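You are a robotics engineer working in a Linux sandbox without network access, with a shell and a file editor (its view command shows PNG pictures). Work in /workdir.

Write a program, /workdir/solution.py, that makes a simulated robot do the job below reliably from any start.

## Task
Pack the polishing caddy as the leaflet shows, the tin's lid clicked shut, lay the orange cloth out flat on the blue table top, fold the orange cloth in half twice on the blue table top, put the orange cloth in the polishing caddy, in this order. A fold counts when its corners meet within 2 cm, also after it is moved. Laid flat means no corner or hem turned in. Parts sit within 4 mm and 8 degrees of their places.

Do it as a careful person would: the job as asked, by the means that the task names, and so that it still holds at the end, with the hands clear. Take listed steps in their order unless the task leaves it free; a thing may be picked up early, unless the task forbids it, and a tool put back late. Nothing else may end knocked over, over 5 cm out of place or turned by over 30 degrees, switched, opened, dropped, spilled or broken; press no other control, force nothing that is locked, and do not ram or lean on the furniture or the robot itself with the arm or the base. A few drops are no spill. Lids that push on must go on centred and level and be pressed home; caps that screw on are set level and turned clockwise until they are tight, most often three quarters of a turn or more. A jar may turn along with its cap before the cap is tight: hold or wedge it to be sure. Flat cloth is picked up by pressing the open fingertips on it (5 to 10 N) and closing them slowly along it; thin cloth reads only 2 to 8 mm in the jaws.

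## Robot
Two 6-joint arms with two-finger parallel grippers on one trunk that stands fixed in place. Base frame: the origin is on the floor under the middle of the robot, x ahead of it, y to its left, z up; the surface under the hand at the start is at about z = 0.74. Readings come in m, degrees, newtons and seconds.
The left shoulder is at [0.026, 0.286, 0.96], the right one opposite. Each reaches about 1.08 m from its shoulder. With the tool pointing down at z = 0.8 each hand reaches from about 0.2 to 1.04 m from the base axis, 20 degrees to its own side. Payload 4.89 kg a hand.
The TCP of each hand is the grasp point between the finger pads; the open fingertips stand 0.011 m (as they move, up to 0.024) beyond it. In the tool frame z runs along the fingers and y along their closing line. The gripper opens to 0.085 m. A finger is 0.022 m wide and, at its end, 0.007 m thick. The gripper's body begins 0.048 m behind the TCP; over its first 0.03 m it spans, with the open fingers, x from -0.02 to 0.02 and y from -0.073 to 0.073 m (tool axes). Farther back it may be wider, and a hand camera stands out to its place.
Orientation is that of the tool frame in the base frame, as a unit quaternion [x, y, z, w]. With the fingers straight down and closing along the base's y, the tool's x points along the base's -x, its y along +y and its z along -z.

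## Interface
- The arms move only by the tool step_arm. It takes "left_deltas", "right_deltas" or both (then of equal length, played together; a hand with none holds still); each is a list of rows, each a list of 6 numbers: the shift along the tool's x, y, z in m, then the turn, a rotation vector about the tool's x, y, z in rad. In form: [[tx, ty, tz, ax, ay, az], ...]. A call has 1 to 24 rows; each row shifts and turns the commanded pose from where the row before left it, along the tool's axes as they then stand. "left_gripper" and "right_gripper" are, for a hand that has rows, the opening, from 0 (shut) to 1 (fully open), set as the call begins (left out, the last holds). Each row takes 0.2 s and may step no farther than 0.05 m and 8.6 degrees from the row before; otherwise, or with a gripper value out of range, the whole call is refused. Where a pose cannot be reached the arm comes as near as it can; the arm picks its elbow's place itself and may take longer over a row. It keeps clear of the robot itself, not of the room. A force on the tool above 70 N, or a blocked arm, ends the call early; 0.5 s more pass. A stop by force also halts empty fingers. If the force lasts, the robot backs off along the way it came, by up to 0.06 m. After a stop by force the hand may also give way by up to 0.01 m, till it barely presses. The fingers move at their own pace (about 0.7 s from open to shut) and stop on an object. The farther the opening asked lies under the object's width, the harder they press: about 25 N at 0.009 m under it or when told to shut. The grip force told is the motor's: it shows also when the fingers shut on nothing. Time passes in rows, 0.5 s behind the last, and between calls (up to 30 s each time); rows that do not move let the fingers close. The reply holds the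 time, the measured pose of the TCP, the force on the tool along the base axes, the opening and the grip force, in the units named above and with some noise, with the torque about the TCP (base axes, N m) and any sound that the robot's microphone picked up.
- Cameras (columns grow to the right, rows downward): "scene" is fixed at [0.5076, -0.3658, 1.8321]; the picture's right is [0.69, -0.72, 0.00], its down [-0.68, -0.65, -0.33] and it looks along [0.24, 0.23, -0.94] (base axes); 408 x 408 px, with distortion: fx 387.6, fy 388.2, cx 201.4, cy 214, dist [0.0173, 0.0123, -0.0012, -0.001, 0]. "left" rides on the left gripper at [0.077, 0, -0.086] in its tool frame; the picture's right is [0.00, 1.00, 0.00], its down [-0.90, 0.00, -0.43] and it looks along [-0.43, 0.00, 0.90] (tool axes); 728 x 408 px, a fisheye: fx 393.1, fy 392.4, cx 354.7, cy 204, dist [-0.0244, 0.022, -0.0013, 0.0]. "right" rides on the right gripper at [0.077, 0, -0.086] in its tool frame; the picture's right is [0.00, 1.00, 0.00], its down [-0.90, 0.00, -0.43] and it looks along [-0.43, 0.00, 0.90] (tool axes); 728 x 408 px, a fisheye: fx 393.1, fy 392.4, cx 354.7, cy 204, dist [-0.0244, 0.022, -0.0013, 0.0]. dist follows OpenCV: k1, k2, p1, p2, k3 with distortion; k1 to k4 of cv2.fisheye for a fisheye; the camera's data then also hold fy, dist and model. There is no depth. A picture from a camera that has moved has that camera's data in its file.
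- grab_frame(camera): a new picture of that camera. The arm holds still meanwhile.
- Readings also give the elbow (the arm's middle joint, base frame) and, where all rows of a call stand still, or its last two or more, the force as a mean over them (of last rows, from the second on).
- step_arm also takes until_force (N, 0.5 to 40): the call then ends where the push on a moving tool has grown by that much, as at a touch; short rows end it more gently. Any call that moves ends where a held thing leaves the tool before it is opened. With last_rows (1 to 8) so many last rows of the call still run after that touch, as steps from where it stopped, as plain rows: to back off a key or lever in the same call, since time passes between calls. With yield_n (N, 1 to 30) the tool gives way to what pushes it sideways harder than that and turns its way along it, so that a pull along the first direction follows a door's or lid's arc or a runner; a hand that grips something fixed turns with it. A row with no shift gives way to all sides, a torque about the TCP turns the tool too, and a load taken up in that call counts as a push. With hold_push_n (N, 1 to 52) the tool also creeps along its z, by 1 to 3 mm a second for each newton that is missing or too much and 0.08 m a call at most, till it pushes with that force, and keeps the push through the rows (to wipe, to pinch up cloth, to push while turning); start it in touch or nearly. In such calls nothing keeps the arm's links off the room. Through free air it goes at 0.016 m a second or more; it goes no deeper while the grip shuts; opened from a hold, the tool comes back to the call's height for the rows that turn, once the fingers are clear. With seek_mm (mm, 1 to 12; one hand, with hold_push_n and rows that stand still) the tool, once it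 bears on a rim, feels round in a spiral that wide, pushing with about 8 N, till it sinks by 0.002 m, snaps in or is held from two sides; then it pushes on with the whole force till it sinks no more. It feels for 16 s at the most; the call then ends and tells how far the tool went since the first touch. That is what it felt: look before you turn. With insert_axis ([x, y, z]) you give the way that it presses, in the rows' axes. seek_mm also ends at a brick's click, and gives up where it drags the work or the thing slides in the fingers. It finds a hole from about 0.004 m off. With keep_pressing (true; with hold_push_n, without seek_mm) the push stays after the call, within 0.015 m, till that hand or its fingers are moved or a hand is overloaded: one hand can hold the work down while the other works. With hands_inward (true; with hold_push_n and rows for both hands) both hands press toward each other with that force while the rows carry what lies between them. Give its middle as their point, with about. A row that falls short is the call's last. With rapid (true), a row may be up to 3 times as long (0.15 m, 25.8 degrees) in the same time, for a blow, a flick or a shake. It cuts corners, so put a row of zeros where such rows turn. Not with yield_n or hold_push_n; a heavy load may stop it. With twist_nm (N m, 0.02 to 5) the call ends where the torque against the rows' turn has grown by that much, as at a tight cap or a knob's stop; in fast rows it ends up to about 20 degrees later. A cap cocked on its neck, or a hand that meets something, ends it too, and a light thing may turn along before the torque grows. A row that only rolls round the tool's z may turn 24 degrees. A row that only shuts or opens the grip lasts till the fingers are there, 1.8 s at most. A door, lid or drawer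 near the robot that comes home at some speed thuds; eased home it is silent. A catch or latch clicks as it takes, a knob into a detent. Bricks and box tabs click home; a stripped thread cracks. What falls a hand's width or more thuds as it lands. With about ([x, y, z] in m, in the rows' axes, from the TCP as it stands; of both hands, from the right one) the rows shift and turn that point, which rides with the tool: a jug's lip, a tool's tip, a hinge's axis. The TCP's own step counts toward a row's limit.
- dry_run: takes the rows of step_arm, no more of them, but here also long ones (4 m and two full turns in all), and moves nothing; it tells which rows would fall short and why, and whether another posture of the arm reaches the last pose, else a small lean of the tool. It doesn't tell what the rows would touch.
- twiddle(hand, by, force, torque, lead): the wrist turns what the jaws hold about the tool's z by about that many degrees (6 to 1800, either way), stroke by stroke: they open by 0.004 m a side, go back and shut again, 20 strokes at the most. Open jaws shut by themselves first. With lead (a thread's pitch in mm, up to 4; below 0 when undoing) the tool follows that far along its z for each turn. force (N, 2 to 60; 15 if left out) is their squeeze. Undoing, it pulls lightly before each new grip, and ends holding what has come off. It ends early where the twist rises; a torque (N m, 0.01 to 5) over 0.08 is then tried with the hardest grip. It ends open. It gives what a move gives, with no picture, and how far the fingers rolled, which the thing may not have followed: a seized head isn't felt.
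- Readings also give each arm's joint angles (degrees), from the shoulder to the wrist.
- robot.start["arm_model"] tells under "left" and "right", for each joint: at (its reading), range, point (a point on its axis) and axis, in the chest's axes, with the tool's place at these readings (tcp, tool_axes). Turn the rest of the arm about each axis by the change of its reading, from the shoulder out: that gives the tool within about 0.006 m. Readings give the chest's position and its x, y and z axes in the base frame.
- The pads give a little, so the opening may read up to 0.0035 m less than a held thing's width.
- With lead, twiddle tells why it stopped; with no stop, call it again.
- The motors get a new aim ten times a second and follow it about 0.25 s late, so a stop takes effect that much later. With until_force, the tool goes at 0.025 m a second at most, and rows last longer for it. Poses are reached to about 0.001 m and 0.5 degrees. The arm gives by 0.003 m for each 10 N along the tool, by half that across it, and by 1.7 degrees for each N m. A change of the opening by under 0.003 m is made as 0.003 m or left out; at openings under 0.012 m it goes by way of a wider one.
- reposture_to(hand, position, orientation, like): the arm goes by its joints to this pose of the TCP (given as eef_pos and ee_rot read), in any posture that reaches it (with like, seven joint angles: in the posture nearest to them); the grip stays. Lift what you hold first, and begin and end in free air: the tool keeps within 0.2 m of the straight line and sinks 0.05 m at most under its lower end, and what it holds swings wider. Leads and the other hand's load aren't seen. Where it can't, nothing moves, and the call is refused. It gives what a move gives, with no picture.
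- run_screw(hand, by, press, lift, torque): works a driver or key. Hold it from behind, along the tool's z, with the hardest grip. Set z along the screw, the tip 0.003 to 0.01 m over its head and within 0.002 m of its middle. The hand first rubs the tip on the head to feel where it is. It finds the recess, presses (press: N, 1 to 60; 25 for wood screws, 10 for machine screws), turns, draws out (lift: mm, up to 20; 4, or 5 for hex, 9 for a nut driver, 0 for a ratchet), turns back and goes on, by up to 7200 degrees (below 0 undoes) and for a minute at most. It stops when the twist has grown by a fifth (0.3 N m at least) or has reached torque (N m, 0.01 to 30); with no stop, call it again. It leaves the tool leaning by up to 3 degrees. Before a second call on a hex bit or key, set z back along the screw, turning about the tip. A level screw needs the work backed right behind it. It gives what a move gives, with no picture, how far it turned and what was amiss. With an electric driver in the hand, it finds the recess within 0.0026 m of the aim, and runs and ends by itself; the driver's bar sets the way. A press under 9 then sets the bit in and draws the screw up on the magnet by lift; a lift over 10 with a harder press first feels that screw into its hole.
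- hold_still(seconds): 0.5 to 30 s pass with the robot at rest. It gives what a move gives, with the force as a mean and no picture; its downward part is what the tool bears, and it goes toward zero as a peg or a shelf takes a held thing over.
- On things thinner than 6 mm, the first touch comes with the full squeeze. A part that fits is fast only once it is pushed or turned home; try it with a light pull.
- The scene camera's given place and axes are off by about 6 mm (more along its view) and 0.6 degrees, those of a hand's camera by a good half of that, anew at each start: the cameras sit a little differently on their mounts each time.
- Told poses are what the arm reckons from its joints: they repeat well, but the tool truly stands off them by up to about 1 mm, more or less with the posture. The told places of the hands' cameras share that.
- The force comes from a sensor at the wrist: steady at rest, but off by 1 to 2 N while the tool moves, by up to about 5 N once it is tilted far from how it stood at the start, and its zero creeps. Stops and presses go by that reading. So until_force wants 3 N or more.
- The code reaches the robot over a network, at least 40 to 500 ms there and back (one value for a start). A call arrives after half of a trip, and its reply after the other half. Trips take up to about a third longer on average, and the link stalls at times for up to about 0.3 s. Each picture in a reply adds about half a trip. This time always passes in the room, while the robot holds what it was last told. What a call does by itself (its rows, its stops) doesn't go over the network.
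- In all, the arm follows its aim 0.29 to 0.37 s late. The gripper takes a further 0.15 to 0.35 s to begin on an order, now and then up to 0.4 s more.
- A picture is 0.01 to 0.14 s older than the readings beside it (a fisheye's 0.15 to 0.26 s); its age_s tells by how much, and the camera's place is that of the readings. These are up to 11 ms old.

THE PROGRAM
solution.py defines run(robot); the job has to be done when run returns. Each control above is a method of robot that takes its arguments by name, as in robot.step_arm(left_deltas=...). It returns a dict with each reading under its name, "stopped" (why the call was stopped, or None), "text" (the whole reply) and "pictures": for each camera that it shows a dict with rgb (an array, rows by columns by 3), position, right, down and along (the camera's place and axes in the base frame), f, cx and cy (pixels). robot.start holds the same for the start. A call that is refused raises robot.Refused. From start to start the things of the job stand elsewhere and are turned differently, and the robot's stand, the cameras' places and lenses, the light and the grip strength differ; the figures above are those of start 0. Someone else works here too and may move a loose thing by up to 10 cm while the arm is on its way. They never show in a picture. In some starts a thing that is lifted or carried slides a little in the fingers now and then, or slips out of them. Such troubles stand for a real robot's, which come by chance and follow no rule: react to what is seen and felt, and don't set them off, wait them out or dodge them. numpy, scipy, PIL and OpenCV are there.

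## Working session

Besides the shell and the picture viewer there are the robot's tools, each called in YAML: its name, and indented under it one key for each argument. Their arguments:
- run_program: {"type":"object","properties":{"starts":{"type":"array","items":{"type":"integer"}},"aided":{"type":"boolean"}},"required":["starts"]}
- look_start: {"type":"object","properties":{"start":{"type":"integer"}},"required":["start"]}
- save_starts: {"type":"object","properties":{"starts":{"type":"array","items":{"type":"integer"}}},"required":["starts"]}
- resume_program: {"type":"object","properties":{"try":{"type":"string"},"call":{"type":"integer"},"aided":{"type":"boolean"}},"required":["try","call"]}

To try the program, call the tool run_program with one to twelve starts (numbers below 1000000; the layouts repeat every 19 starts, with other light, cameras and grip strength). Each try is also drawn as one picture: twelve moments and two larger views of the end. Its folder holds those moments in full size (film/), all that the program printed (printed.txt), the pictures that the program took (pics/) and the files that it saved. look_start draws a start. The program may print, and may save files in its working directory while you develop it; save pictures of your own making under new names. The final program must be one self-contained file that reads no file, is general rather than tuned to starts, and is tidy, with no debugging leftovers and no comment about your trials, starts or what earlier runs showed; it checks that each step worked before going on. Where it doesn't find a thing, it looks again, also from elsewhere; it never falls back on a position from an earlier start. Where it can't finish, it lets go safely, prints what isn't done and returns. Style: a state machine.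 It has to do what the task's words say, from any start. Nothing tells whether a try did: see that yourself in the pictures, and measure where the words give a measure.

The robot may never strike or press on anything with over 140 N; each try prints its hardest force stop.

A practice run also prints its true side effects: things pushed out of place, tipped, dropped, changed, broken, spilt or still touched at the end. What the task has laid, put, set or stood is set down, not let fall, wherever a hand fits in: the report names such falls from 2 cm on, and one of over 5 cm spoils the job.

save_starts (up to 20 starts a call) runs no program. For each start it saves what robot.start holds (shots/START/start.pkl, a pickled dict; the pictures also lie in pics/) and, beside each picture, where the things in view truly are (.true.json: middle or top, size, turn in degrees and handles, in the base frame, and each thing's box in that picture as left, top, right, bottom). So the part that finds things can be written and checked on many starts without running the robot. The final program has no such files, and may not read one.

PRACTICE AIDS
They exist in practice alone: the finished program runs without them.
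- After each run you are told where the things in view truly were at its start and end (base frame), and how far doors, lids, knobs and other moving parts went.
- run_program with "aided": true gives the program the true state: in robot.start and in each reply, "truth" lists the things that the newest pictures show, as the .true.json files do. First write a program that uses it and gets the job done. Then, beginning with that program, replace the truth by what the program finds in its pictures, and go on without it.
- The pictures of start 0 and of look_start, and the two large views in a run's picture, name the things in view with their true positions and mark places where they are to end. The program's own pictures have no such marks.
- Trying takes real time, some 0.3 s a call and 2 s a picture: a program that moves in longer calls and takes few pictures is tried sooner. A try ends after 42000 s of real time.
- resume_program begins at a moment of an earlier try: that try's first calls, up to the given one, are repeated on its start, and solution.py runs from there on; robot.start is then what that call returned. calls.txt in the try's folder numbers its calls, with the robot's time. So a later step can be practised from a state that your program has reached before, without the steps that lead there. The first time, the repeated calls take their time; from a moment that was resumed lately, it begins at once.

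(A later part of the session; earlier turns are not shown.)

View /workdir/tmp/sheet0.png

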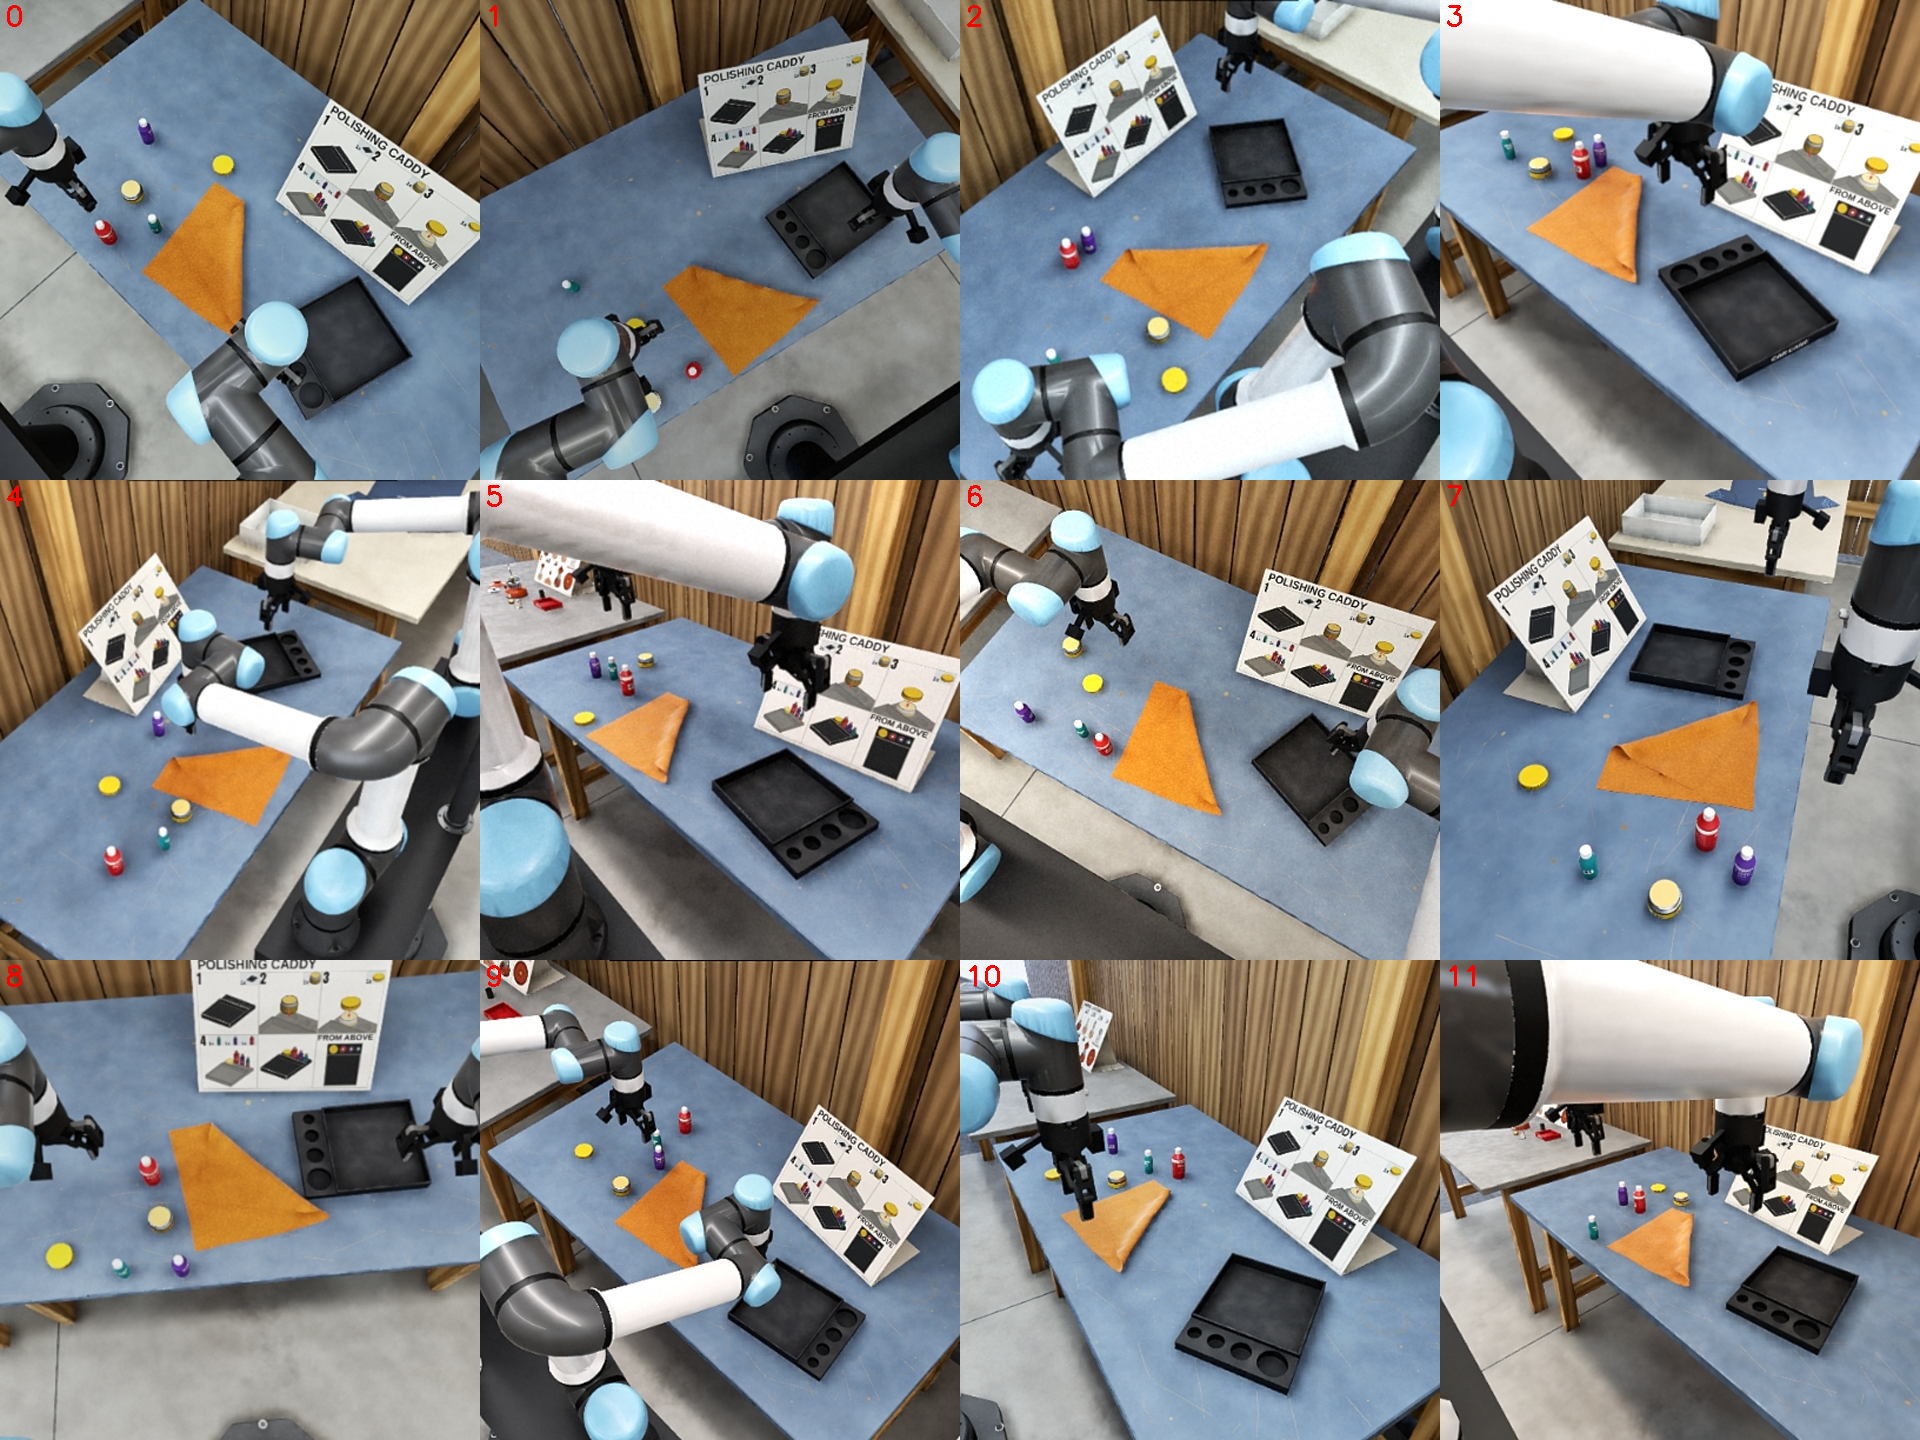

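View /workdir/tmp/sheet1.png

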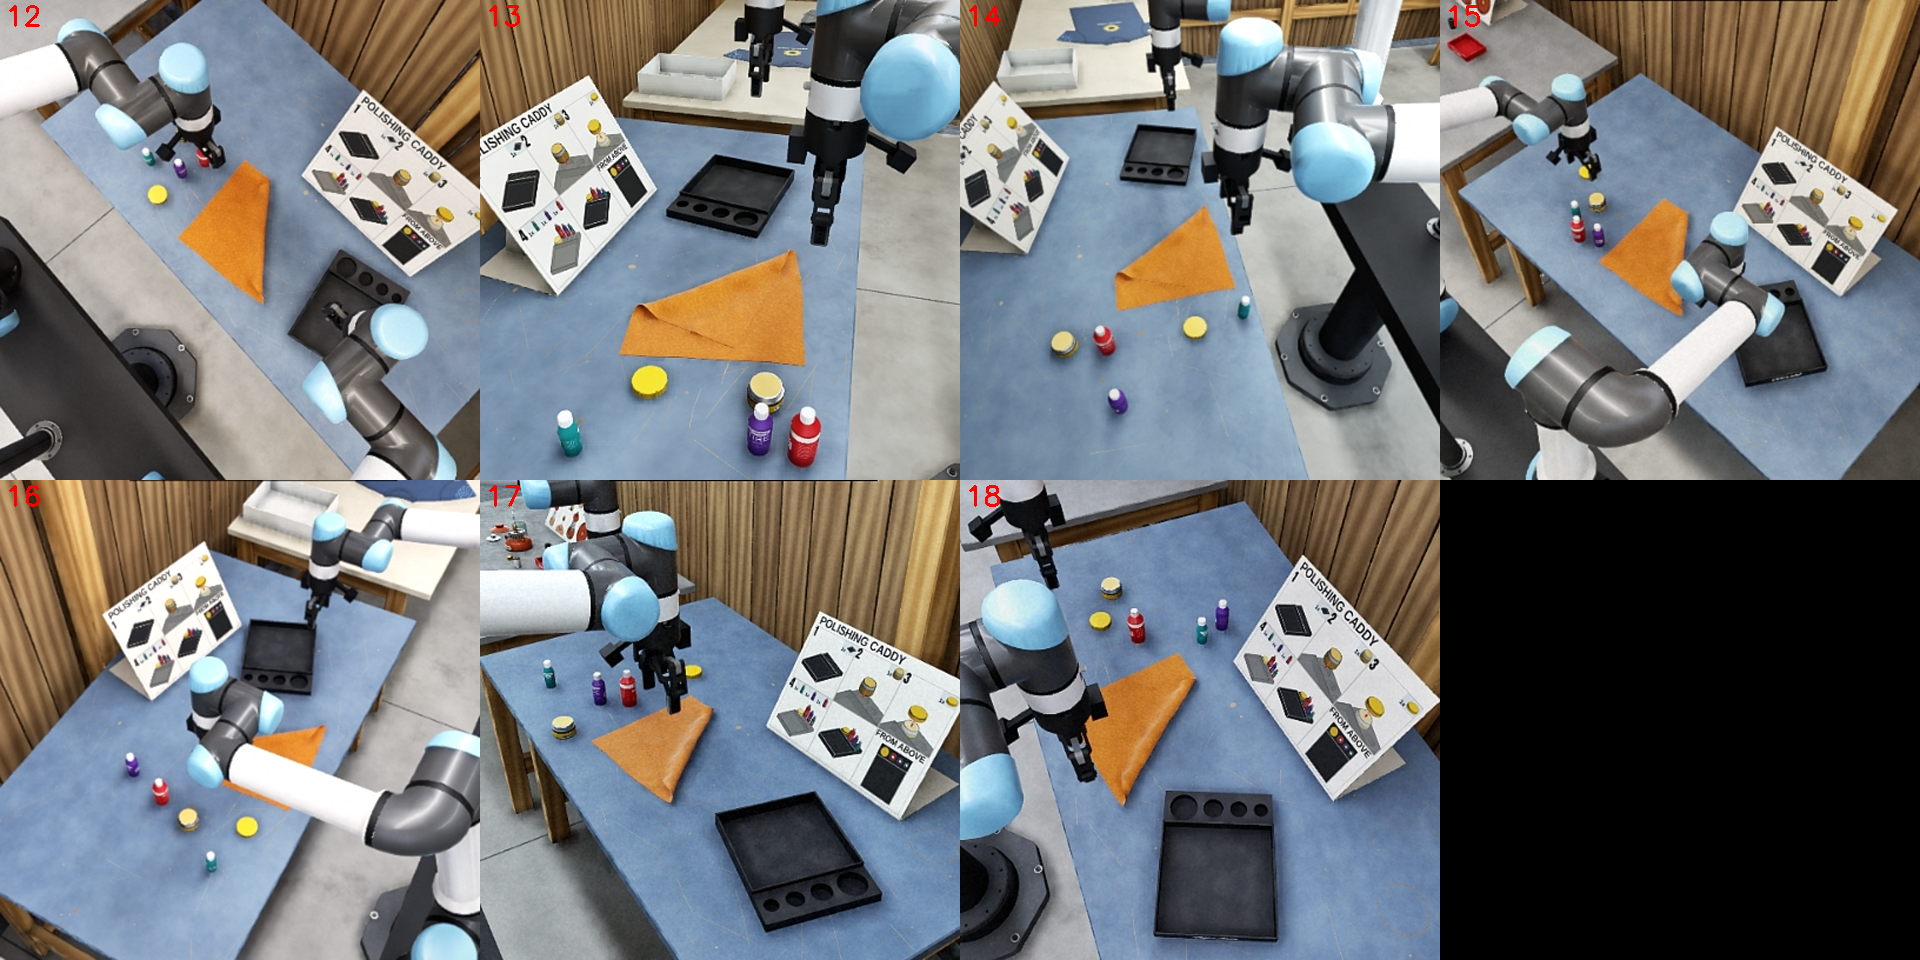

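```bash
cd /workdir; cat > tools_tab.py <<'E'
import pickle, numpy as np, json
def truth(s):
    T={}
    for c in ['scene','left','right']:
        for t in json.load(open(f'shots/{s}/pics/000_{c}.true.json'))['things']:
            T[t['name']+('_top' if 'top' in t else '')]=t
    return T
if __name__=='__main__':
  for s in range(19):
    T=truth(s)
    f=lambda n:('%.2f,%.2f'%tuple(T[n]['centre'][:2]) if n in T else '--')
    c=np.array(T['orange cloth']['own_corners'])
    print(s,'tab',T['blue table top_top']['top'][:2],T['blue table top_top']['yaw'],'cad',f('polishing caddy'),T['polishing caddy']['yaw'],'leaf',f('caddy leaflet'),T.get('caddy leaflet',{}).get('yaw'),'|',*[f(n) for n in ['wax tin','wax tin lid','polish bottle','tire shine bottle','glass cleaner bottle']],'| cl',c[0,:2],(c[1:,:2]-c[0,:2]).round(3).tolist(),T['orange cloth']['lies_open'], [k for k in T if k not in ('wax tin','wax tin lid','polish bottle','tire shine bottle','glass cleaner bottle','polishing caddy','polishing caddy_top','caddy leaflet','orange cloth','blue table top_top')])
E
python3 tools_tab.py
python3 -c "
import pickle,cv2,numpy as np
from PIL import Image
a=pickle.load(open('shots/8/start.pkl','rb'))['pictures']['scene']['rgb'][0:120,155:335]
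b=pickle.load(open('shots/13/start.pkl','rb'))['pictures']['scene']['rgb'][200:320,110:290]
Image.fromarray(np.vstack([cv2.resize(x,None,fx=6,fy=6,interpolation=cv2.INTER_CUBIC) for x in (a,b)])).save('tmp/a.png')"; pip list 2>/dev/null; which gcc g++
```

```text
0 tab [0.91, -0.12] -90.0 cad 0.77,-0.42 73.0 leaf -- None | 0.72,0.20 0.94,0.09 0.59,0.16 0.86,0.30 0.69,0.09 | cl [0.587 0.032] [[0.049, -0.303], [0.119, -0.01], [0.304, 0.044]] 0.64 []
1 tab [0.86, -0.07] -90.0 cad 0.70,-0.38 5.0 leaf 1.00,-0.39 -108.0 | 0.53,0.29 0.71,0.24 0.54,0.15 0.72,0.39 0.89,0.33 | cl [0.468 0.075] [[0.053, -0.303], [0.12, -0.01], [0.304, 0.047]] 0.64 []
2 tab [0.71, 0.03] -90.0 cad 0.62,-0.32 49.0 leaf 0.97,-0.16 -91.0 | 0.49,0.24 0.38,0.31 0.78,0.23 0.77,0.18 0.61,0.45 | cl [0.386 0.182] [[0.05, -0.303], [0.12, -0.01], [0.305, 0.044]] 0.64 []
3 tab [0.76, -0.07] -90.0 cad 0.59,-0.41 -18.0 leaf 0.90,-0.34 -86.0 | 0.59,0.24 0.75,0.34 0.66,0.15 0.72,0.16 0.58,0.36 | cl [0.437 0.082] [[0.049, -0.303], [0.119, -0.01], [0.304, 0.044]] 0.64 []
4 tab [0.71, 0.08] -90.0 cad 0.63,-0.28 142.0 leaf -- None | 0.53,0.32 0.74,0.36 0.57,0.54 0.74,0.13 0.51,0.42 | cl [0.342 0.252] [[0.05, -0.303], [0.12, -0.01], [0.305, 0.045]] 0.64 []
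5 tab [0.76, -0.07] -90.0 cad 0.56,-0.45 170.0 leaf 0.86,-0.39 -82.0 | 0.75,0.34 0.42,0.16 0.59,0.21 0.58,0.38 0.61,0.32 | cl [0.38  0.095] [[0.037, -0.305], [0.12, -0.016], [0.306, 0.031]] 0.64 []
6 tab [0.71, 0.03] -90.0 cad 0.65,-0.30 157.0 leaf 0.95,-0.16 -83.0 | 0.66,0.49 0.59,0.38 0.44,0.24 0.42,0.47 0.45,0.31 | cl [0.386 0.182] [[0.05, -0.303], [0.12, -0.01], [0.305, 0.044]] 0.64 []
7 tab [0.91, -0.02] -90.0 cad 0.82,-0.27 93.0 leaf -- None | 0.69,0.35 1.02,0.19 0.65,0.23 0.58,0.27 0.82,0.34 | cl [0.586 0.132] [[0.05, -0.303], [0.12, -0.01], [0.305, 0.044]] 0.64 []
8 tab [0.91, -0.02] -90.0 cad 0.80,-0.26 1.0 leaf -- None | 0.66,0.20 0.60,0.42 0.77,0.22 0.55,0.16 0.55,0.28 | cl [0.586 0.132] [[0.05, -0.303], [0.12, -0.01], [0.305, 0.044]] 0.64 []
9 tab [0.76, -0.07] -90.0 cad 0.60,-0.45 -173.0 leaf -- None | 0.56,0.21 0.57,0.41 0.87,0.26 0.70,0.20 0.75,0.26 | cl [0.465 0.131] [[0.046, -0.304], [0.12, -0.012], [0.305, 0.04]] 0.64 []
10 tab [0.86, -0.12] -90.0 cad 0.77,-0.53 123.0 leaf -- None | 0.73,0.11 0.58,0.25 0.92,0.06 0.80,0.31 0.85,0.13 | cl [0.537 0.032] [[0.049, -0.303], [0.119, -0.01], [0.304, 0.044]] 0.64 []
11 tab [0.91, 0.08] -90.0 cad 0.81,-0.27 99.0 leaf -- None | 0.94,0.28 0.95,0.42 0.79,0.34 0.78,0.42 0.59,0.30 | cl [0.587 0.232] [[0.049, -0.304], [0.119, -0.01], [0.304, 0.043]] 0.64 []
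12 tab [0.81, 0.03] -90.0 cad 0.69,-0.30 -76.0 leaf 0.98,-0.13 -89.0 | 0.71,0.41 0.53,0.32 0.70,0.30 0.62,0.32 0.58,0.41 | cl [0.487 0.182] [[0.049, -0.304], [0.119, -0.01], [0.304, 0.043]] 0.64 []
13 tab [0.86, -0.02] -90.0 cad 0.76,-0.33 -9.0 leaf -- None | 0.59,0.24 0.77,0.25 0.52,0.32 0.58,0.32 0.83,0.39 | cl [0.535 0.156] [[0.056, -0.302], [0.12, -0.008], [0.303, 0.05]] 0.64 []
14 tab [0.86, -0.12] -90.0 cad 0.64,-0.52 -17.0 leaf -- None | 0.93,0.15 0.62,0.15 0.83,0.17 0.81,0.30 0.50,0.13 | cl [0.5   0.052] [[0.024, -0.307], [0.119, -0.021], [0.307, 0.018]] 0.63 []
15 tab [0.81, 0.03] -90.0 cad 0.71,-0.30 -33.0 leaf -- None | 0.68,0.37 0.75,0.49 0.56,0.32 0.59,0.26 0.60,0.38 | cl [0.541 0.211] [[0.038, -0.305], [0.119, -0.015], [0.305, 0.033]] 0.64 []
16 tab [0.86, -0.02] -90.0 cad 0.79,-0.35 21.0 leaf -- None | 0.74,0.29 0.59,0.23 0.84,0.26 0.96,0.23 0.62,0.37 | cl [0.52  0.133] [[0.026, -0.306], [0.119, -0.02], [0.307, 0.02]] 0.64 []
17 tab [0.81, -0.07] -90.0 cad 0.70,-0.49 166.0 leaf -- None | 0.48,0.13 0.89,0.21 0.67,0.17 0.61,0.21 0.53,0.36 | cl [0.524 0.069] [[0.053, -0.303], [0.12, -0.009], [0.304, 0.048]] 0.64 []
18 tab [0.81, -0.07] -90.0 cad 0.67,-0.40 -25.0 leaf -- None | 0.70,0.39 0.64,0.30 0.71,0.21 0.93,0.17 0.86,0.14 | cl [0.487 0.082] [[0.049, -0.304], [0.119, -0.01], [0.304, 0.043]] 0.64 []which: no gcc in (/usr/local/sbin:/usr/local/bin:/usr/sbin:/usr/bin:/sbin:/bin)
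which: no g++ in (/usr/local/sbin:/usr/local/bin:/usr/sbin:/usr/bin:/sbin:/bin)
```

View /workdir/tmp/a.png

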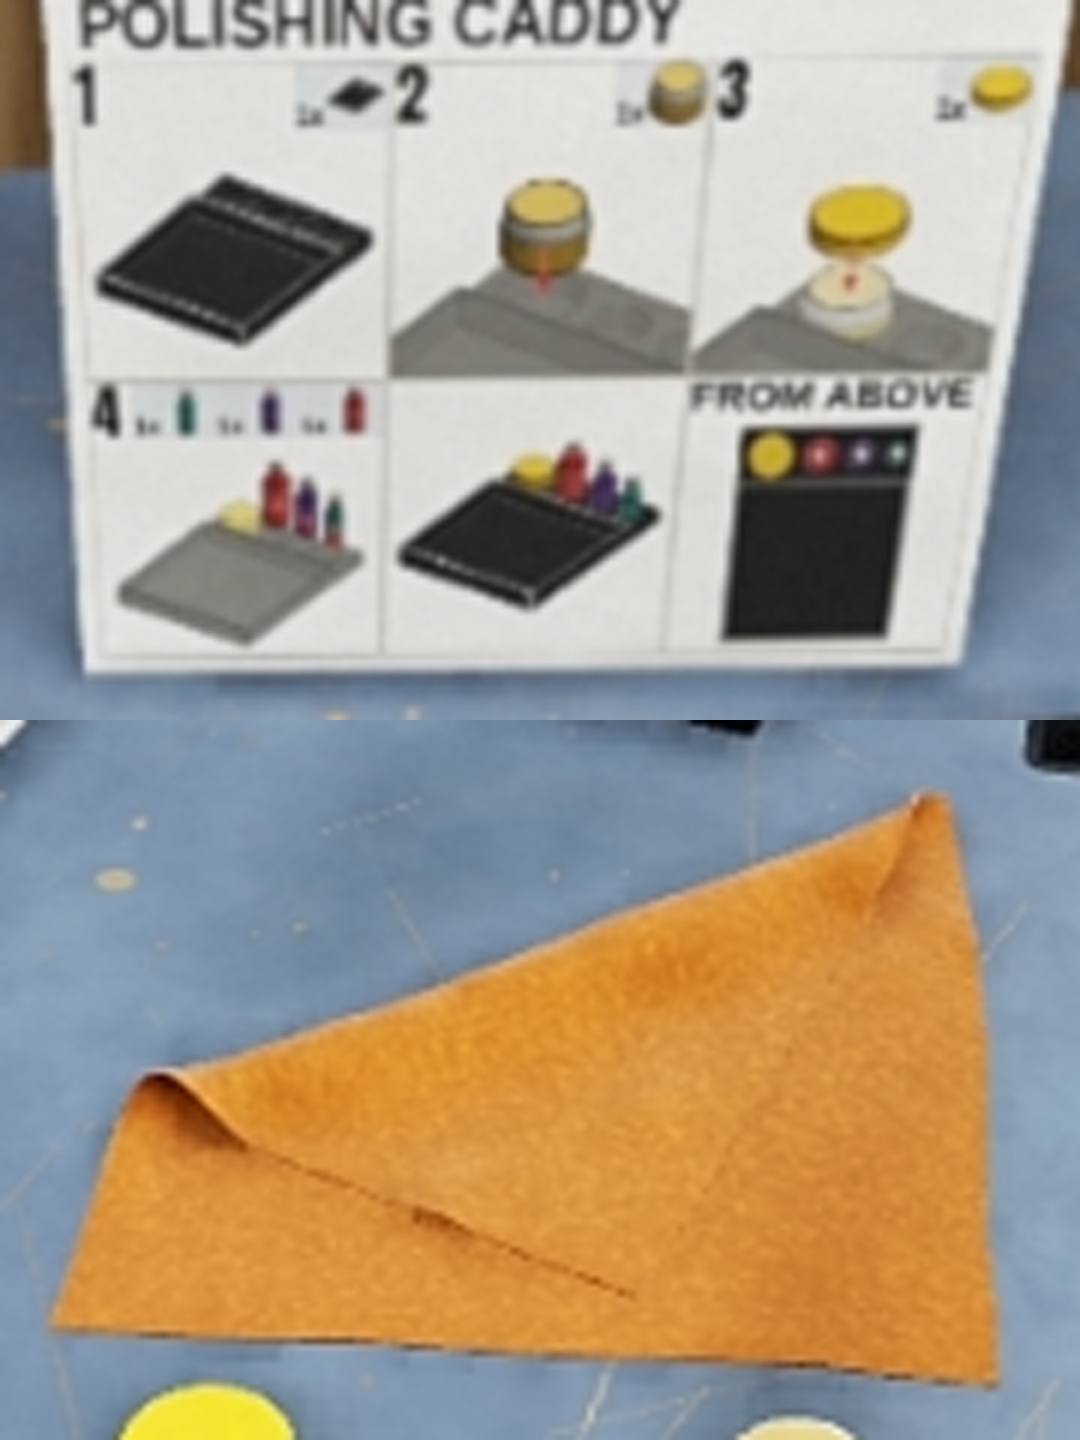

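```bash
cd /workdir; mkdir -p dev; cat > dev/lib0.py <<'E'
import numpy as np, pickle, time
from scipy.spatial.transform import Rotation as Rot
DOWN=np.array([[-1.,0,0],[0,1,0],[0,0,-1]])
def Rz(d): return Rot.from_euler('z',d,degrees=True).as_matrix()
def ori(yaw=0,tilt=0,tilt_dir=0):
    # tool z leans by tilt toward compass direction tilt_dir
    a=np.radians(tilt_dir); ax=np.array([np.sin(a),-np.cos(a),0])
    return Rot.from_rotvec(ax*np.radians(tilt)).as_matrix()@Rz(yaw)@DOWN
class B:
    def __init__(s,robot):
        s.r=robot; s.last=robot.start; s.n=0; s.log=[]
    def pose(s,h):
        return np.array(s.last[h+'_eef_pos']),Rot.from_quat(s.last[h+'_ee_rot']).as_matrix()
    def path(s,p0,R0,p1,R1,n):
        rv=Rot.from_matrix(R0.T@R1).as_rotvec()
        return [(p0+(p1-p0)*k/n,R0@Rot.from_rotvec(rv*k/n).as_matrix()) for k in range(1,n+1)]
    def rows(s,p,R,poses):
        out=[]
        for q,Q in poses:
            out.append([*map(float,R.T@(q-p)),*map(float,Rot.from_matrix(R.T@Q).as_rotvec())]); p,R=q,Q
        return out
    def step(s,**kw):
        s.last=s.r.step_arm(**kw); return s.last
    def move(s,tg,step=0.04,ang=8,grip=None,**kw):
        n=1
        tg={h:(np.array(p,float),s.pose(h)[1] if R is None else R) for h,(p,R) in tg.items()}
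        for h,(p,R) in tg.items():
            p0,R0=s.pose(h)
            n=max(n,int(np.ceil(np.linalg.norm(p-p0)/step)),int(np.ceil(np.degrees(Rot.from_matrix(R0.T@R).magnitude())/ang)))
        rows={h:s.rows(*s.pose(h),s.path(*s.pose(h),p,R,n)) for h,(p,R) in tg.items()}
        for i in range(0,n,24):
            a={h+'_deltas':r[i:i+24] for h,r in rows.items()}
            if grip is not None:
                for h in rows: a[h+'_gripper']=float(grip)
            s.step(**a,**kw)
            if s.last['stopped']: break
        return s.last
    def go(s,h,p,R=None,**kw): return s.move({h:(p,R)},**kw)
    def grip(s,h,g,n=1,**kw): return s.step(**{h+'_deltas':[[0.]*6]*n,h+'_gripper':float(g)},**kw)
    def st(s,h,tag=''):
        L=s.last
        print(tag,'t',L['clock'],h,L[h+'_eef_pos'],'F',L[h+'_ft_force'],'T',L[h+'_ft_torque'],'w',L[h+'_width'],'gf',L[h+'_finger_force'],'stop',L['stopped'],[l for l in L['text'].split('\n') if not l.startswith(('left_','right_','clock','chest'))])
    def pic(s,cam,tag=''):
        r=s.r.grab_frame(camera=cam)
        d={k:v for k,v in r.items()}; d['tag']=tag; d['reading']={k:v for k,v in s.last.items() if k!='pictures'}
        pickle.dump(d,open(f'shot_{s.n:03d}_{cam}_{tag}.pkl','wb')); s.n+=1
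        return r
def things(r): 
    T={}
    t=r.get('truth') or []
    if isinstance(t,dict): t=t.get('things',t)
    for x in t: T[x['name']+('_top' if 'top' in x else '')]=x
    return T
E
cat > dev/e1.py <<'E'
def run(robot):
    b=B(robot)
    print(robot.start.keys()); print(str(robot.start['truth'])[:600]); print([a for a in dir(robot) if not a.startswith('_')])
    T=things(robot.start)
    c=np.array(T['polishing caddy']['centre'])
    t=time.time()
    r=b.go('right',[c[0]-0.05,c[1],0.95],ori(0)); print(time.time()-t,r.keys(),r['text'],r['pictures'].keys())
    r=b.pic('right','a'); print(r.keys(),r['text'],r['pictures'].keys())
    yaw=T['polishing caddy']['yaw']
    w=c+Rz(yaw)@[0,0.105,0]
    for y,z in((0,0.90),(0,0.84),(-90,0.84),(90,0.84),(73,0.81)):
        b.go('right',[w[0],w[1],z],ori(y)); b.st('right'); b.pic('right','w')
    print(robot.dry_run(right_deltas=[[-0.5,0,0,0,0,0],[0,0.3,0,0,0,0]]))
    b.go('right',[0.8,-0.25,1.0],ori(0,60,-20)); b.st('right'); b.pic('right','leaf');b.pic('scene')
    b.go('right',[0.6,-0.3,1.0],ori(0));
    p=np.array(T['wax tin']['centre'])
    b.go('left',[p[0]-0.05,p[1],0.88],ori(0)); b.pic('left','tin')
    p=np.array(T['wax tin lid']['centre'])
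    b.go('left',[p[0]-0.07,p[1],0.86],ori(0)); b.st('left'); b.pic('left','lid')
    b.go('left',[0.72,0,0.86],ori(0)); b.st('left'); b.pic('left','cloth')
    b.go('left',[0.6,0.1,1.0],ori(0,70,-90));b.pic('left','other')
E
cat dev/lib0.py dev/e1.py > solution.py
```

```text
(no output)
```

run_program:
  starts: [0]
  aided: true

```text
start 0: the program ran to its end; ended at 32 s after 25 calls; force stops 0; side effects: none; picture: runs/003_start0/film.png
truly, at the start (base frame, m): polishing caddy middle [0.774, -0.425, 0.755], turned 73.0 degrees; wax tin middle [0.716, 0.205, 0.757], turned 72.0 degrees; polish bottle middle [0.591, 0.156, 0.788], turned 44.0 degrees; tire shine bottle middle [0.856, 0.299, 0.783], turned 56.0 degrees; glass cleaner bottle middle [0.691, 0.088, 0.778], turned -173.0 degrees; wax tin lid middle [0.939, 0.093, 0.746], turned -137.0 degrees; orange cloth middle [0.732, -0.069, 0.743], its own corners [[0.587, 0.032, 0.741], [0.636, -0.271, 0.747], [0.706, 0.022, 0.742], [0.891, 0.076, 0.741]], 64% lying open; blue table top top [0.91, -0.12, 0.74], turned -90.0 degrees; polishing caddy top [0.807, -0.435, 0.744], turned 73.0 degrees
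truly, at the end (base frame, m): polishing caddy middle [0.774, -0.425, 0.755], turned 73.0 degrees; wax tin middle [0.716, 0.205, 0.757], turned 72.0 degrees; polish bottle middle [0.591, 0.156, 0.788], turned 44.0 degrees; tire shine bottle middle [0.856, 0.299, 0.783], turned 56.0 degrees; glass cleaner bottle middle [0.691, 0.088, 0.778], turned -173.0 degrees; wax tin lid middle [0.939, 0.093, 0.746], turned -137.0 degrees; orange cloth middle [0.732, -0.069, 0.743], its own corners [[0.587, 0.032, 0.741], [0.636, -0.271, 0.747], [0.706, 0.022, 0.742], [0.891, 0.076, 0.741]], 64% lying open; blue table top top [0.91, -0.12, 0.74], turned -90.0 degrees; polishing caddy top [0.807, -0.435, 0.744], turned 73.0 degrees
ld meet the other arm; short by 0.217 m and 0.0 degrees; no clear posture reaches the last pose from here; it does with the tool turned by [-4.0, -14.0, 0.0] degrees about the base axes)', 'right hand would fall short': 'row 2 (row 2: the arm would meet the other arm; short by 0.217 m and 0.0 degrees; no clear posture reaches the last pose from here; it does with the tool turned by [-4.0, -14.0, 0.0] degrees about the base axes)', 'truth': [{'name': 'polishing caddy', 'centre': [0.774, -0.425, 0.755], 'size': [0.22, 0.281, 0.03], 'yaw': 73.0, 'tilt': 0, 'foot_top_z': [0.74, 0.77]}, {'name': 'wax tin', 'centre': [0.716, 0.205, 0.757], 'size': [0.054, 0.054, 0.034], 'yaw': 72.0, 'tilt': 0, 'foot_top_z': [0.74, 0.774]}, {'name': 'polish bottle', 'centre': [0.591, 0.156, 0.788], 'size': [0.038, 0.038, 0.096], 'yaw': 44.0, 'tilt': 0, 'foot_top_z': [0.74, 0.836]}, {'name': 'tire shine bottle', 'centre': [0.856, 0.299, 0.783], 'size': [0.032, 0.032, 0.086], 'yaw': 56.0, 'tilt': 0, 'foot_top_z': [0.74, 0.826]}, {'name': 'glass cleaner bottle', 'centre': [0.691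, 0.088, 0.778], 'size': [0.026, 0.026, 0.076], 'yaw': -173.0, 'tilt': 0, 'foot_top_z': [0.74, 0.816]}, {'name': 'wax tin lid', 'centre': [0.939, 0.093, 0.746], 'size': [0.056, 0.056, 0.013], 'yaw': -137.0, 'tilt': 0, 'foot_top_z': [0.74, 0.753]}, {'name': 'orange cloth', 'centre': [0.732, -0.069, 0.743], 'corners': [[0.587, 0.032, 0.741], [0.636, -0.271, 0.747], [0.894, -0.028, 0.757], [0.891, 0.076, 0.741]], 'top_z': 0.763, 'own_corners': [[0.587, 0.032, 0.741], [0.636, -0.271, 0.747], [0.706, 0.022, 0.742], [0.891, 0.076, 0.741]], 'lies_open': 0.64}, {'name': 'blue table top', 'top': [0.91, -0.12, 0.74], 'size': [1.38, 0.78], 'yaw': -90.0}, {'name': 'polishing caddy', 'top': [0.807, -0.435, 0.744], 'size': [0.21, 0.202], 'yaw': 73.0}, {'name': 'caddy leaflet', 'centre': [1.064, -0.283, 0.873], 'size': [0.42, 0.193, 0.265], 'yaw': -88.0, 'tilt': 0, 'foot_top_z': [0.74, 1.005]}], 'pictures': {}}
 t 19.1 right [0.7987, -0.2489, 0.9998] F [-1.5, -0.3, -2.6] T [-0.08, -0.33, 0.22] w 0.0852 gf 0.1 stop None ["right joints allow a turn about the tool's z of: [170.0, -170.0]"]
 t 26.4 left [0.8692, 0.0919, 0.8601] F [0.1, -0.7, -0.1] T [0.1, 0.02, 0.02] w 0.0852 gf 0.0 stop None ["left joints allow a turn about the tool's z of: [180.0, -160.0]"]
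 t 28.5 left [0.719, 0.0015, 0.8597] F [0.0, -0.4, 0.0] T [0.06, 0.02, 0.01] w 0.0852 gf 0.0 stop None ["left joints allow a turn about the tool's z of: [190.0, -150.0]"]
```

```bash
cd /workdir; ls runs/003_start0 runs/003_start0/pics; cat runs/003_start0/calls.txt | cut -c1-200; head -c 5000 runs/003_start0/printed.txt
```

```text
runs/003_start0:
calls.txt
film
film.png
pics
printed.txt
shot_000_right_a.pkl
shot_001_right_w.pkl
shot_002_right_w.pkl
shot_003_right_w.pkl
shot_004_right_w.pkl
shot_005_right_w.pkl
shot_006_right_leaf.pkl
shot_007_scene_.pkl
shot_008_left_tin.pkl
shot_009_left_lid.pkl
shot_010_left_cloth.pkl
shot_011_left_other.pkl
solution.py

runs/003_start0/pics:
000_left.json
000_left.png
000_right.json
000_right.png
000_scene.json
000_scene.png
002_right.json
002_right.png
004_right.json
004_right.png
006_right.json
006_right.png
009_right.json
009_right.png
012_right.json
012_right.png
014_right.json
014_right.png
018_right.json
018_right.png
019_scene.json
019_scene.png
022_left.json
022_left.png
025_left.json
025_left.png
027_left.json
027_left.png
029_left.json
029_left.png
1 1.5 s step_arm
2 1.7 s grab_frame
3 3.0 s step_arm
4 3.2 s grab_frame
5 4.5 s step_arm
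6 4.7 s grab_frame
7 8.0 s step_arm
8 8.2 s grab_frame
9 13.7 s step_arm
10 13.8 s grab_frame
11 15.3 s step_arm
12 15.5 s grab_frame
13 15.8 s dry_run
14 19.1 s step_arm
15 19.2 s grab_frame
16 19.5 s grab_frame
17 22.2 s step_arm
18 24.0 s step_arm
19 24.2 s grab_frame
20 26.4 s step_arm
21 26.6 s grab_frame
22 28.5 s step_arm
23 28.7 s grab_frame
24 31.4 s step_arm
25 31.5 s grab_frame
dict_keys(['stopped', 'text', 'clock', 'left_eef_pos', 'left_ee_rot', 'left_ft_force', 'left_ft_torque', 'left_width', 'left_finger_force', 'left_joint angles', 'left_elbow', 'right_eef_pos', 'right_ee_rot', 'right_ft_force', 'right_ft_torque', 'right_width', 'right_finger_force', 'right_joint angles', 'right_elbow', 'chest position', 'chest axes', 'truth', 'pictures', 'arm_model'])
[{'name': 'polishing caddy', 'centre': [0.774, -0.425, 0.755], 'size': [0.22, 0.281, 0.03], 'yaw': 73.0, 'tilt': 0, 'foot_top_z': [0.74, 0.77]}, {'name': 'wax tin', 'centre': [0.716, 0.205, 0.757], 'size': [0.054, 0.054, 0.034], 'yaw': 72.0, 'tilt': 0, 'foot_top_z': [0.74, 0.774]}, {'name': 'polish bottle', 'centre': [0.591, 0.156, 0.788], 'size': [0.038, 0.038, 0.096], 'yaw': 44.0, 'tilt': 0, 'foot_top_z': [0.74, 0.836]}, {'name': 'tire shine bottle', 'centre': [0.856, 0.299, 0.783], 'size': [0.032, 0.032, 0.086], 'yaw': 56.0, 'tilt': 0, 'foot_top_z': [0.74, 0.826]}, {'name': 'glass cleaner b
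['Refused', 'start']
2.8816616535186768 dict_keys(['stopped', 'text', 'clock', 'left_eef_pos', 'left_ee_rot', 'left_ft_force', 'left_ft_torque', 'left_width', 'left_finger_force', 'left_joint angles', 'left_elbow', 'right_eef_pos', 'right_ee_rot', 'right_ft_force', 'right_ft_torque', 'right_width', 'right_finger_force', 'right_joint angles', 'right_elbow', "right joints allow a turn about the tool's z of", 'chest position', 'chest axes', 'truth', 'pictures']) clock: 1.5
left_eef_pos: [0.587, 0.1494, 1.0134]
left_ee_rot: [-0.001, 1.0, -0.001, 0.001]
left_ft_force: [0.0, -0.4, -0.3]
left_ft_torque: [0.07, 0.0, 0.01]
left_width: 0.0852
left_finger_force: 0.0
left_joint angles: [14.1, 14.0, 0.0, 93.4, 107.5, 89.9, 14.2]
left_elbow: [0.1581, 0.3881, 1.3721]
right_eef_pos: [0.7241, -0.4258, 0.9495]
right_ee_rot: [0.0, 1.0, 0.001, -0.001]
right_ft_force: [-0.4, 0.2, 0.0]
right_ft_torque: [-0.04, -0.06, 0.01]
right_width: 0.0852
right_finger_force: 0.1
right_joint angles: [-12.2, 26.3, 0.0, 86.1, 112.2, 90.0, -12.2]
right_elbow: [0.2462, -0.453, 1.3409]
right joints allow a turn about the tool's z of: [180.0, -160.0]
chest position: [0.0002, -0.0001, 0.96]
chest axes: [[1.0, 0.0, 0.0], [0.0, 1.0, 0.0], [0.0, 0.0, 1.0]] dict_keys([])
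dict_keys(['stopped', 'text', 'taken', 'truth', 'pictures']) taken dict_keys(['right'])
 t 3.0 right [0.6736, -0.3943, 0.9005] F [0.0, 0.1, 0.4] T [-0.01, -0.01, 0.01] w 0.0852 gf 0.0 stop None ["right joints allow a turn about the tool's z of: [180.0, -160.0]"]
 t 4.5 right [0.6737, -0.3938, 0.8397] F [-0.1, 0.1, 0.2] T [-0.03, -0.02, 0.01] w 0.0852 gf 0.1 stop None ["right joints allow a turn about the tool's z of: [180.0, -160.0]"]
 t 8.0 right [0.6736, -0.3939, 0.8399] F [-0.1, 0.1, 0.3] T [0.0, -0.01, 0.01] w 0.0852 gf 0.0 stop None ["right joints allow a turn about the tool's z of: [90.0, -250.0]"]
 t 13.7 right [0.6736, -0.3937, 0.84] F [-0.4, 0.3, 0.4] T [-0.04, -0.04, 0.01] w 0.0852 gf 0.0 stop None ["right joints allow a turn about the tool's z of: [270.0, -70.0]"]
 t 15.3 right [0.6738, -0.3943, 0.81] F [-0.5, -0.1, 0.3] T [0.01, -0.07, 0.01] w 0.0852 gf 0.1 stop None ["right joints allow a turn about the tool's z of: [250.0, -90.0]"]
{'stopped': None, 'text': 'right hand would fall short: row 2 (row 2: the arm would meet the other arm; short by 0.217 m and 0.0 degrees; no clear posture reaches the last pose from here; it does with the tool turned by [-4.0, -14.0, 0.0] degrees about the base axes)', 'right hand would fall short': 'row 2 (row 2: the arm would meet the other arm; short by 0.217 m and 0.0 degrees; no clear posture reaches the last pose from here; it does with the tool turned by [-4.0, -14.0, 0.0] degrees about the base axes)', 'truth': [{'name': 'polishing caddy', 'centre': [0.774, -0.425, 0.755], 'size': [0.22, 0.281, 0.03], 'yaw': 73.0, 'tilt': 0, 'foot_top_z': [0.74, 0.77]}, {'name': 'wax tin', 'centre': [0.716, 0.205, 0.757], 'size': [0.054, 0.054, 0.034], 'yaw': 72.0, 'tilt': 0, 'foot_top_z': [0.74, 0.774]}, {'name': 'polish bottle', 'centre':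 [0.591, 0.156, 0.788], 'size': [0.038, 0.038, 0.096], 'yaw': 44.0, 'tilt': 0, 'foot_top_z': [0.74, 0.836]}, {'name': 'tire shine bottle', 'centre': [0.856, 0.299, 0.783], 'size': [0.032, 0.032, 0.086], 'yaw': 56.0, 'tilt': 0, 'foot_top_z': [0.74, 0.826]}, {'name': 'glass cleaner bottle', 'centre': [0.691, 0.088, 0.778], 'size': [0.026, 0.026, 0.076], 'yaw': -173.0, 'tilt': 0, 'foot_top_z': [0.74, 0.816]}, {'name': 'wax tin lid', 'centre': [0.939, 0.093, 0.746], 'size': [0.056, 0.056, 0.013], 'yaw': -137.0, 'tilt': 0, 'foot_top_z': [0.74, 0.753]}, {'name': 'orange cloth', 'centre': [0.732, -0.069, 0.743], 'corners': [[0.587, 0.032, 0.741], [0.636, -0.271, 0.747], [0.894, -0.028, 0.757], [0.891, 0.076, 0.741]], 'top_z': 0.763, 'own_corners': [[0.587, 0.032, 0.741], [0.636, -0.271, 0.747], [0.706, 0.022, 0.742], [0.891, 0.076, 0.741]], 'lies_open': 0.64}, {'name': 'blue table top', 'top': [0.91, -0.12, 0.74], 'size': [1.38, 0.78], 'yaw': -90.0}, {'name'
```

View /workdir/runs/003_start0/film.png

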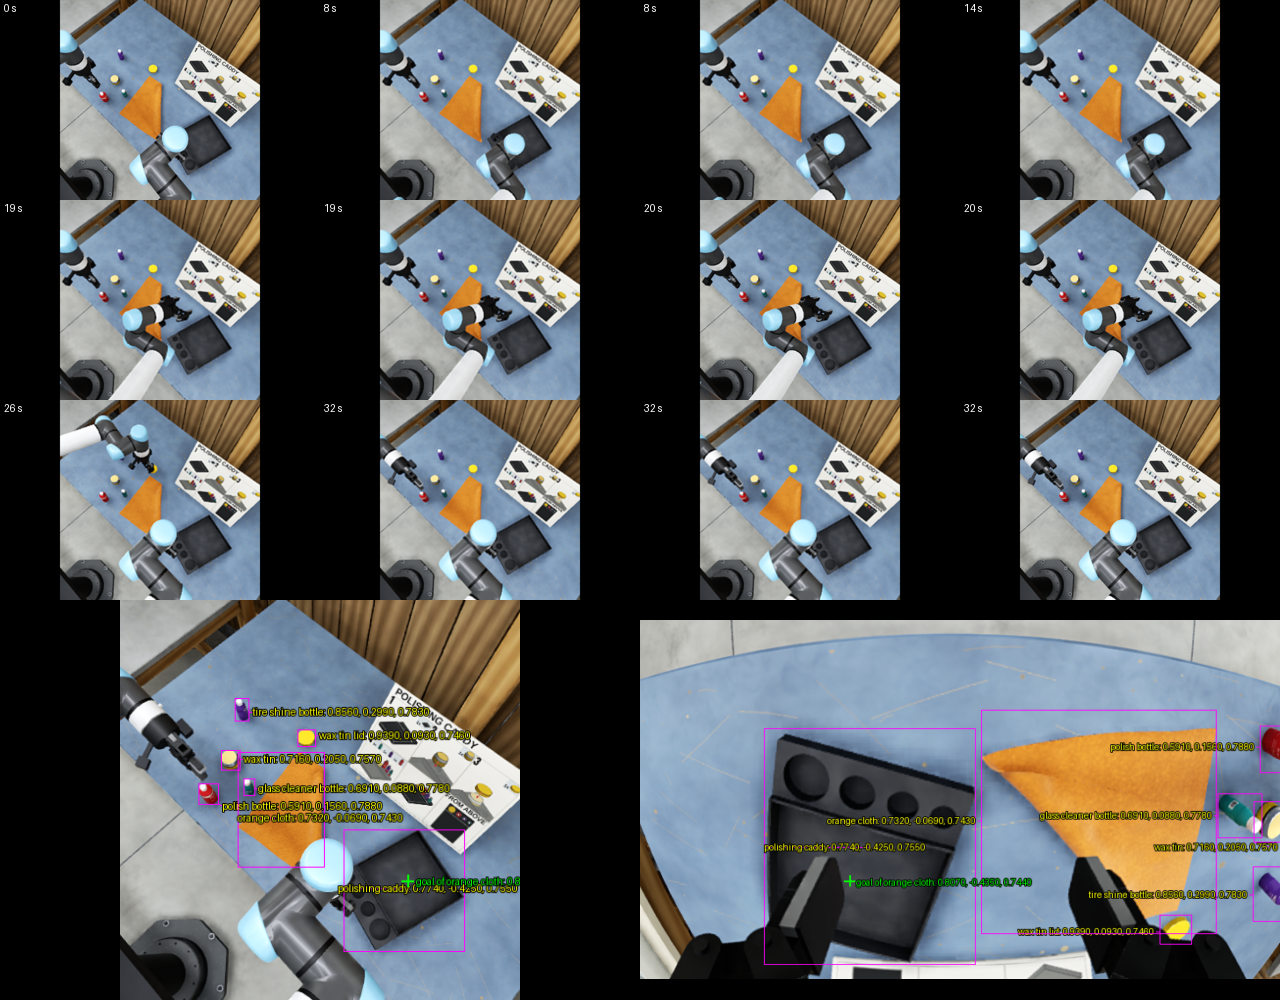

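```bash
cd /workdir; cat > mont.py <<'E'
import sys,numpy as np,cv2
from PIL import Image
def mont(files,out,cols=2,scale=1.0,gamma=1.0):
    ims=[]
    for f in files:
        im=np.array(Image.open(f).convert('RGB')) if isinstance(f,str) else f
        im=(255*(im/255.)**gamma).astype(np.uint8)
        if scale!=1: im=cv2.resize(im,None,fx=scale,fy=scale,interpolation=cv2.INTER_CUBIC if scale>1 else cv2.INTER_AREA)
        if isinstance(f,str): cv2.putText(im,f.split('/')[-1][:-4],(4,14),0,0.5,(255,0,255),1)
        ims.append(im)
    H=max(i.shape[0] for i in ims);W=max(i.shape[1] for i in ims)
    ims=[np.pad(i,((0,H-i.shape[0]),(0,W-i.shape[1]),(0,0))) for i in ims]
    while len(ims)%cols: ims.append(np.zeros_like(ims[0]))
    Image.fromarray(np.vstack([np.hstack(ims[i:i+cols]) for i in range(0,len(ims),cols)])).save(out)
if __name__=='__main__':
    mont(sys.argv[4:],'tmp/m.png',int(sys.argv[1]),float(sys.argv[2]),float(sys.argv[3]))
E
cd runs/003_start0/pics; P=$PWD; cd /workdir; python3 mont.py 2 1 0.7 $P/004_right.png $P/006_right.png $P/009_right.png $P/014_right.png $P/018_right.png $P/022_left.png $P/025_left.png $P/027_left.png $P/029_left.png $P/002_right.png; stat -c '%y %n' runs/003_start0/{solution.py,film.png}
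```

```text
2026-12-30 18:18:08.584361861 +0000 runs/003_start0/solution.py
1970-01-01 00:00:00.000000000 +0000 runs/003_start0/film.png
```

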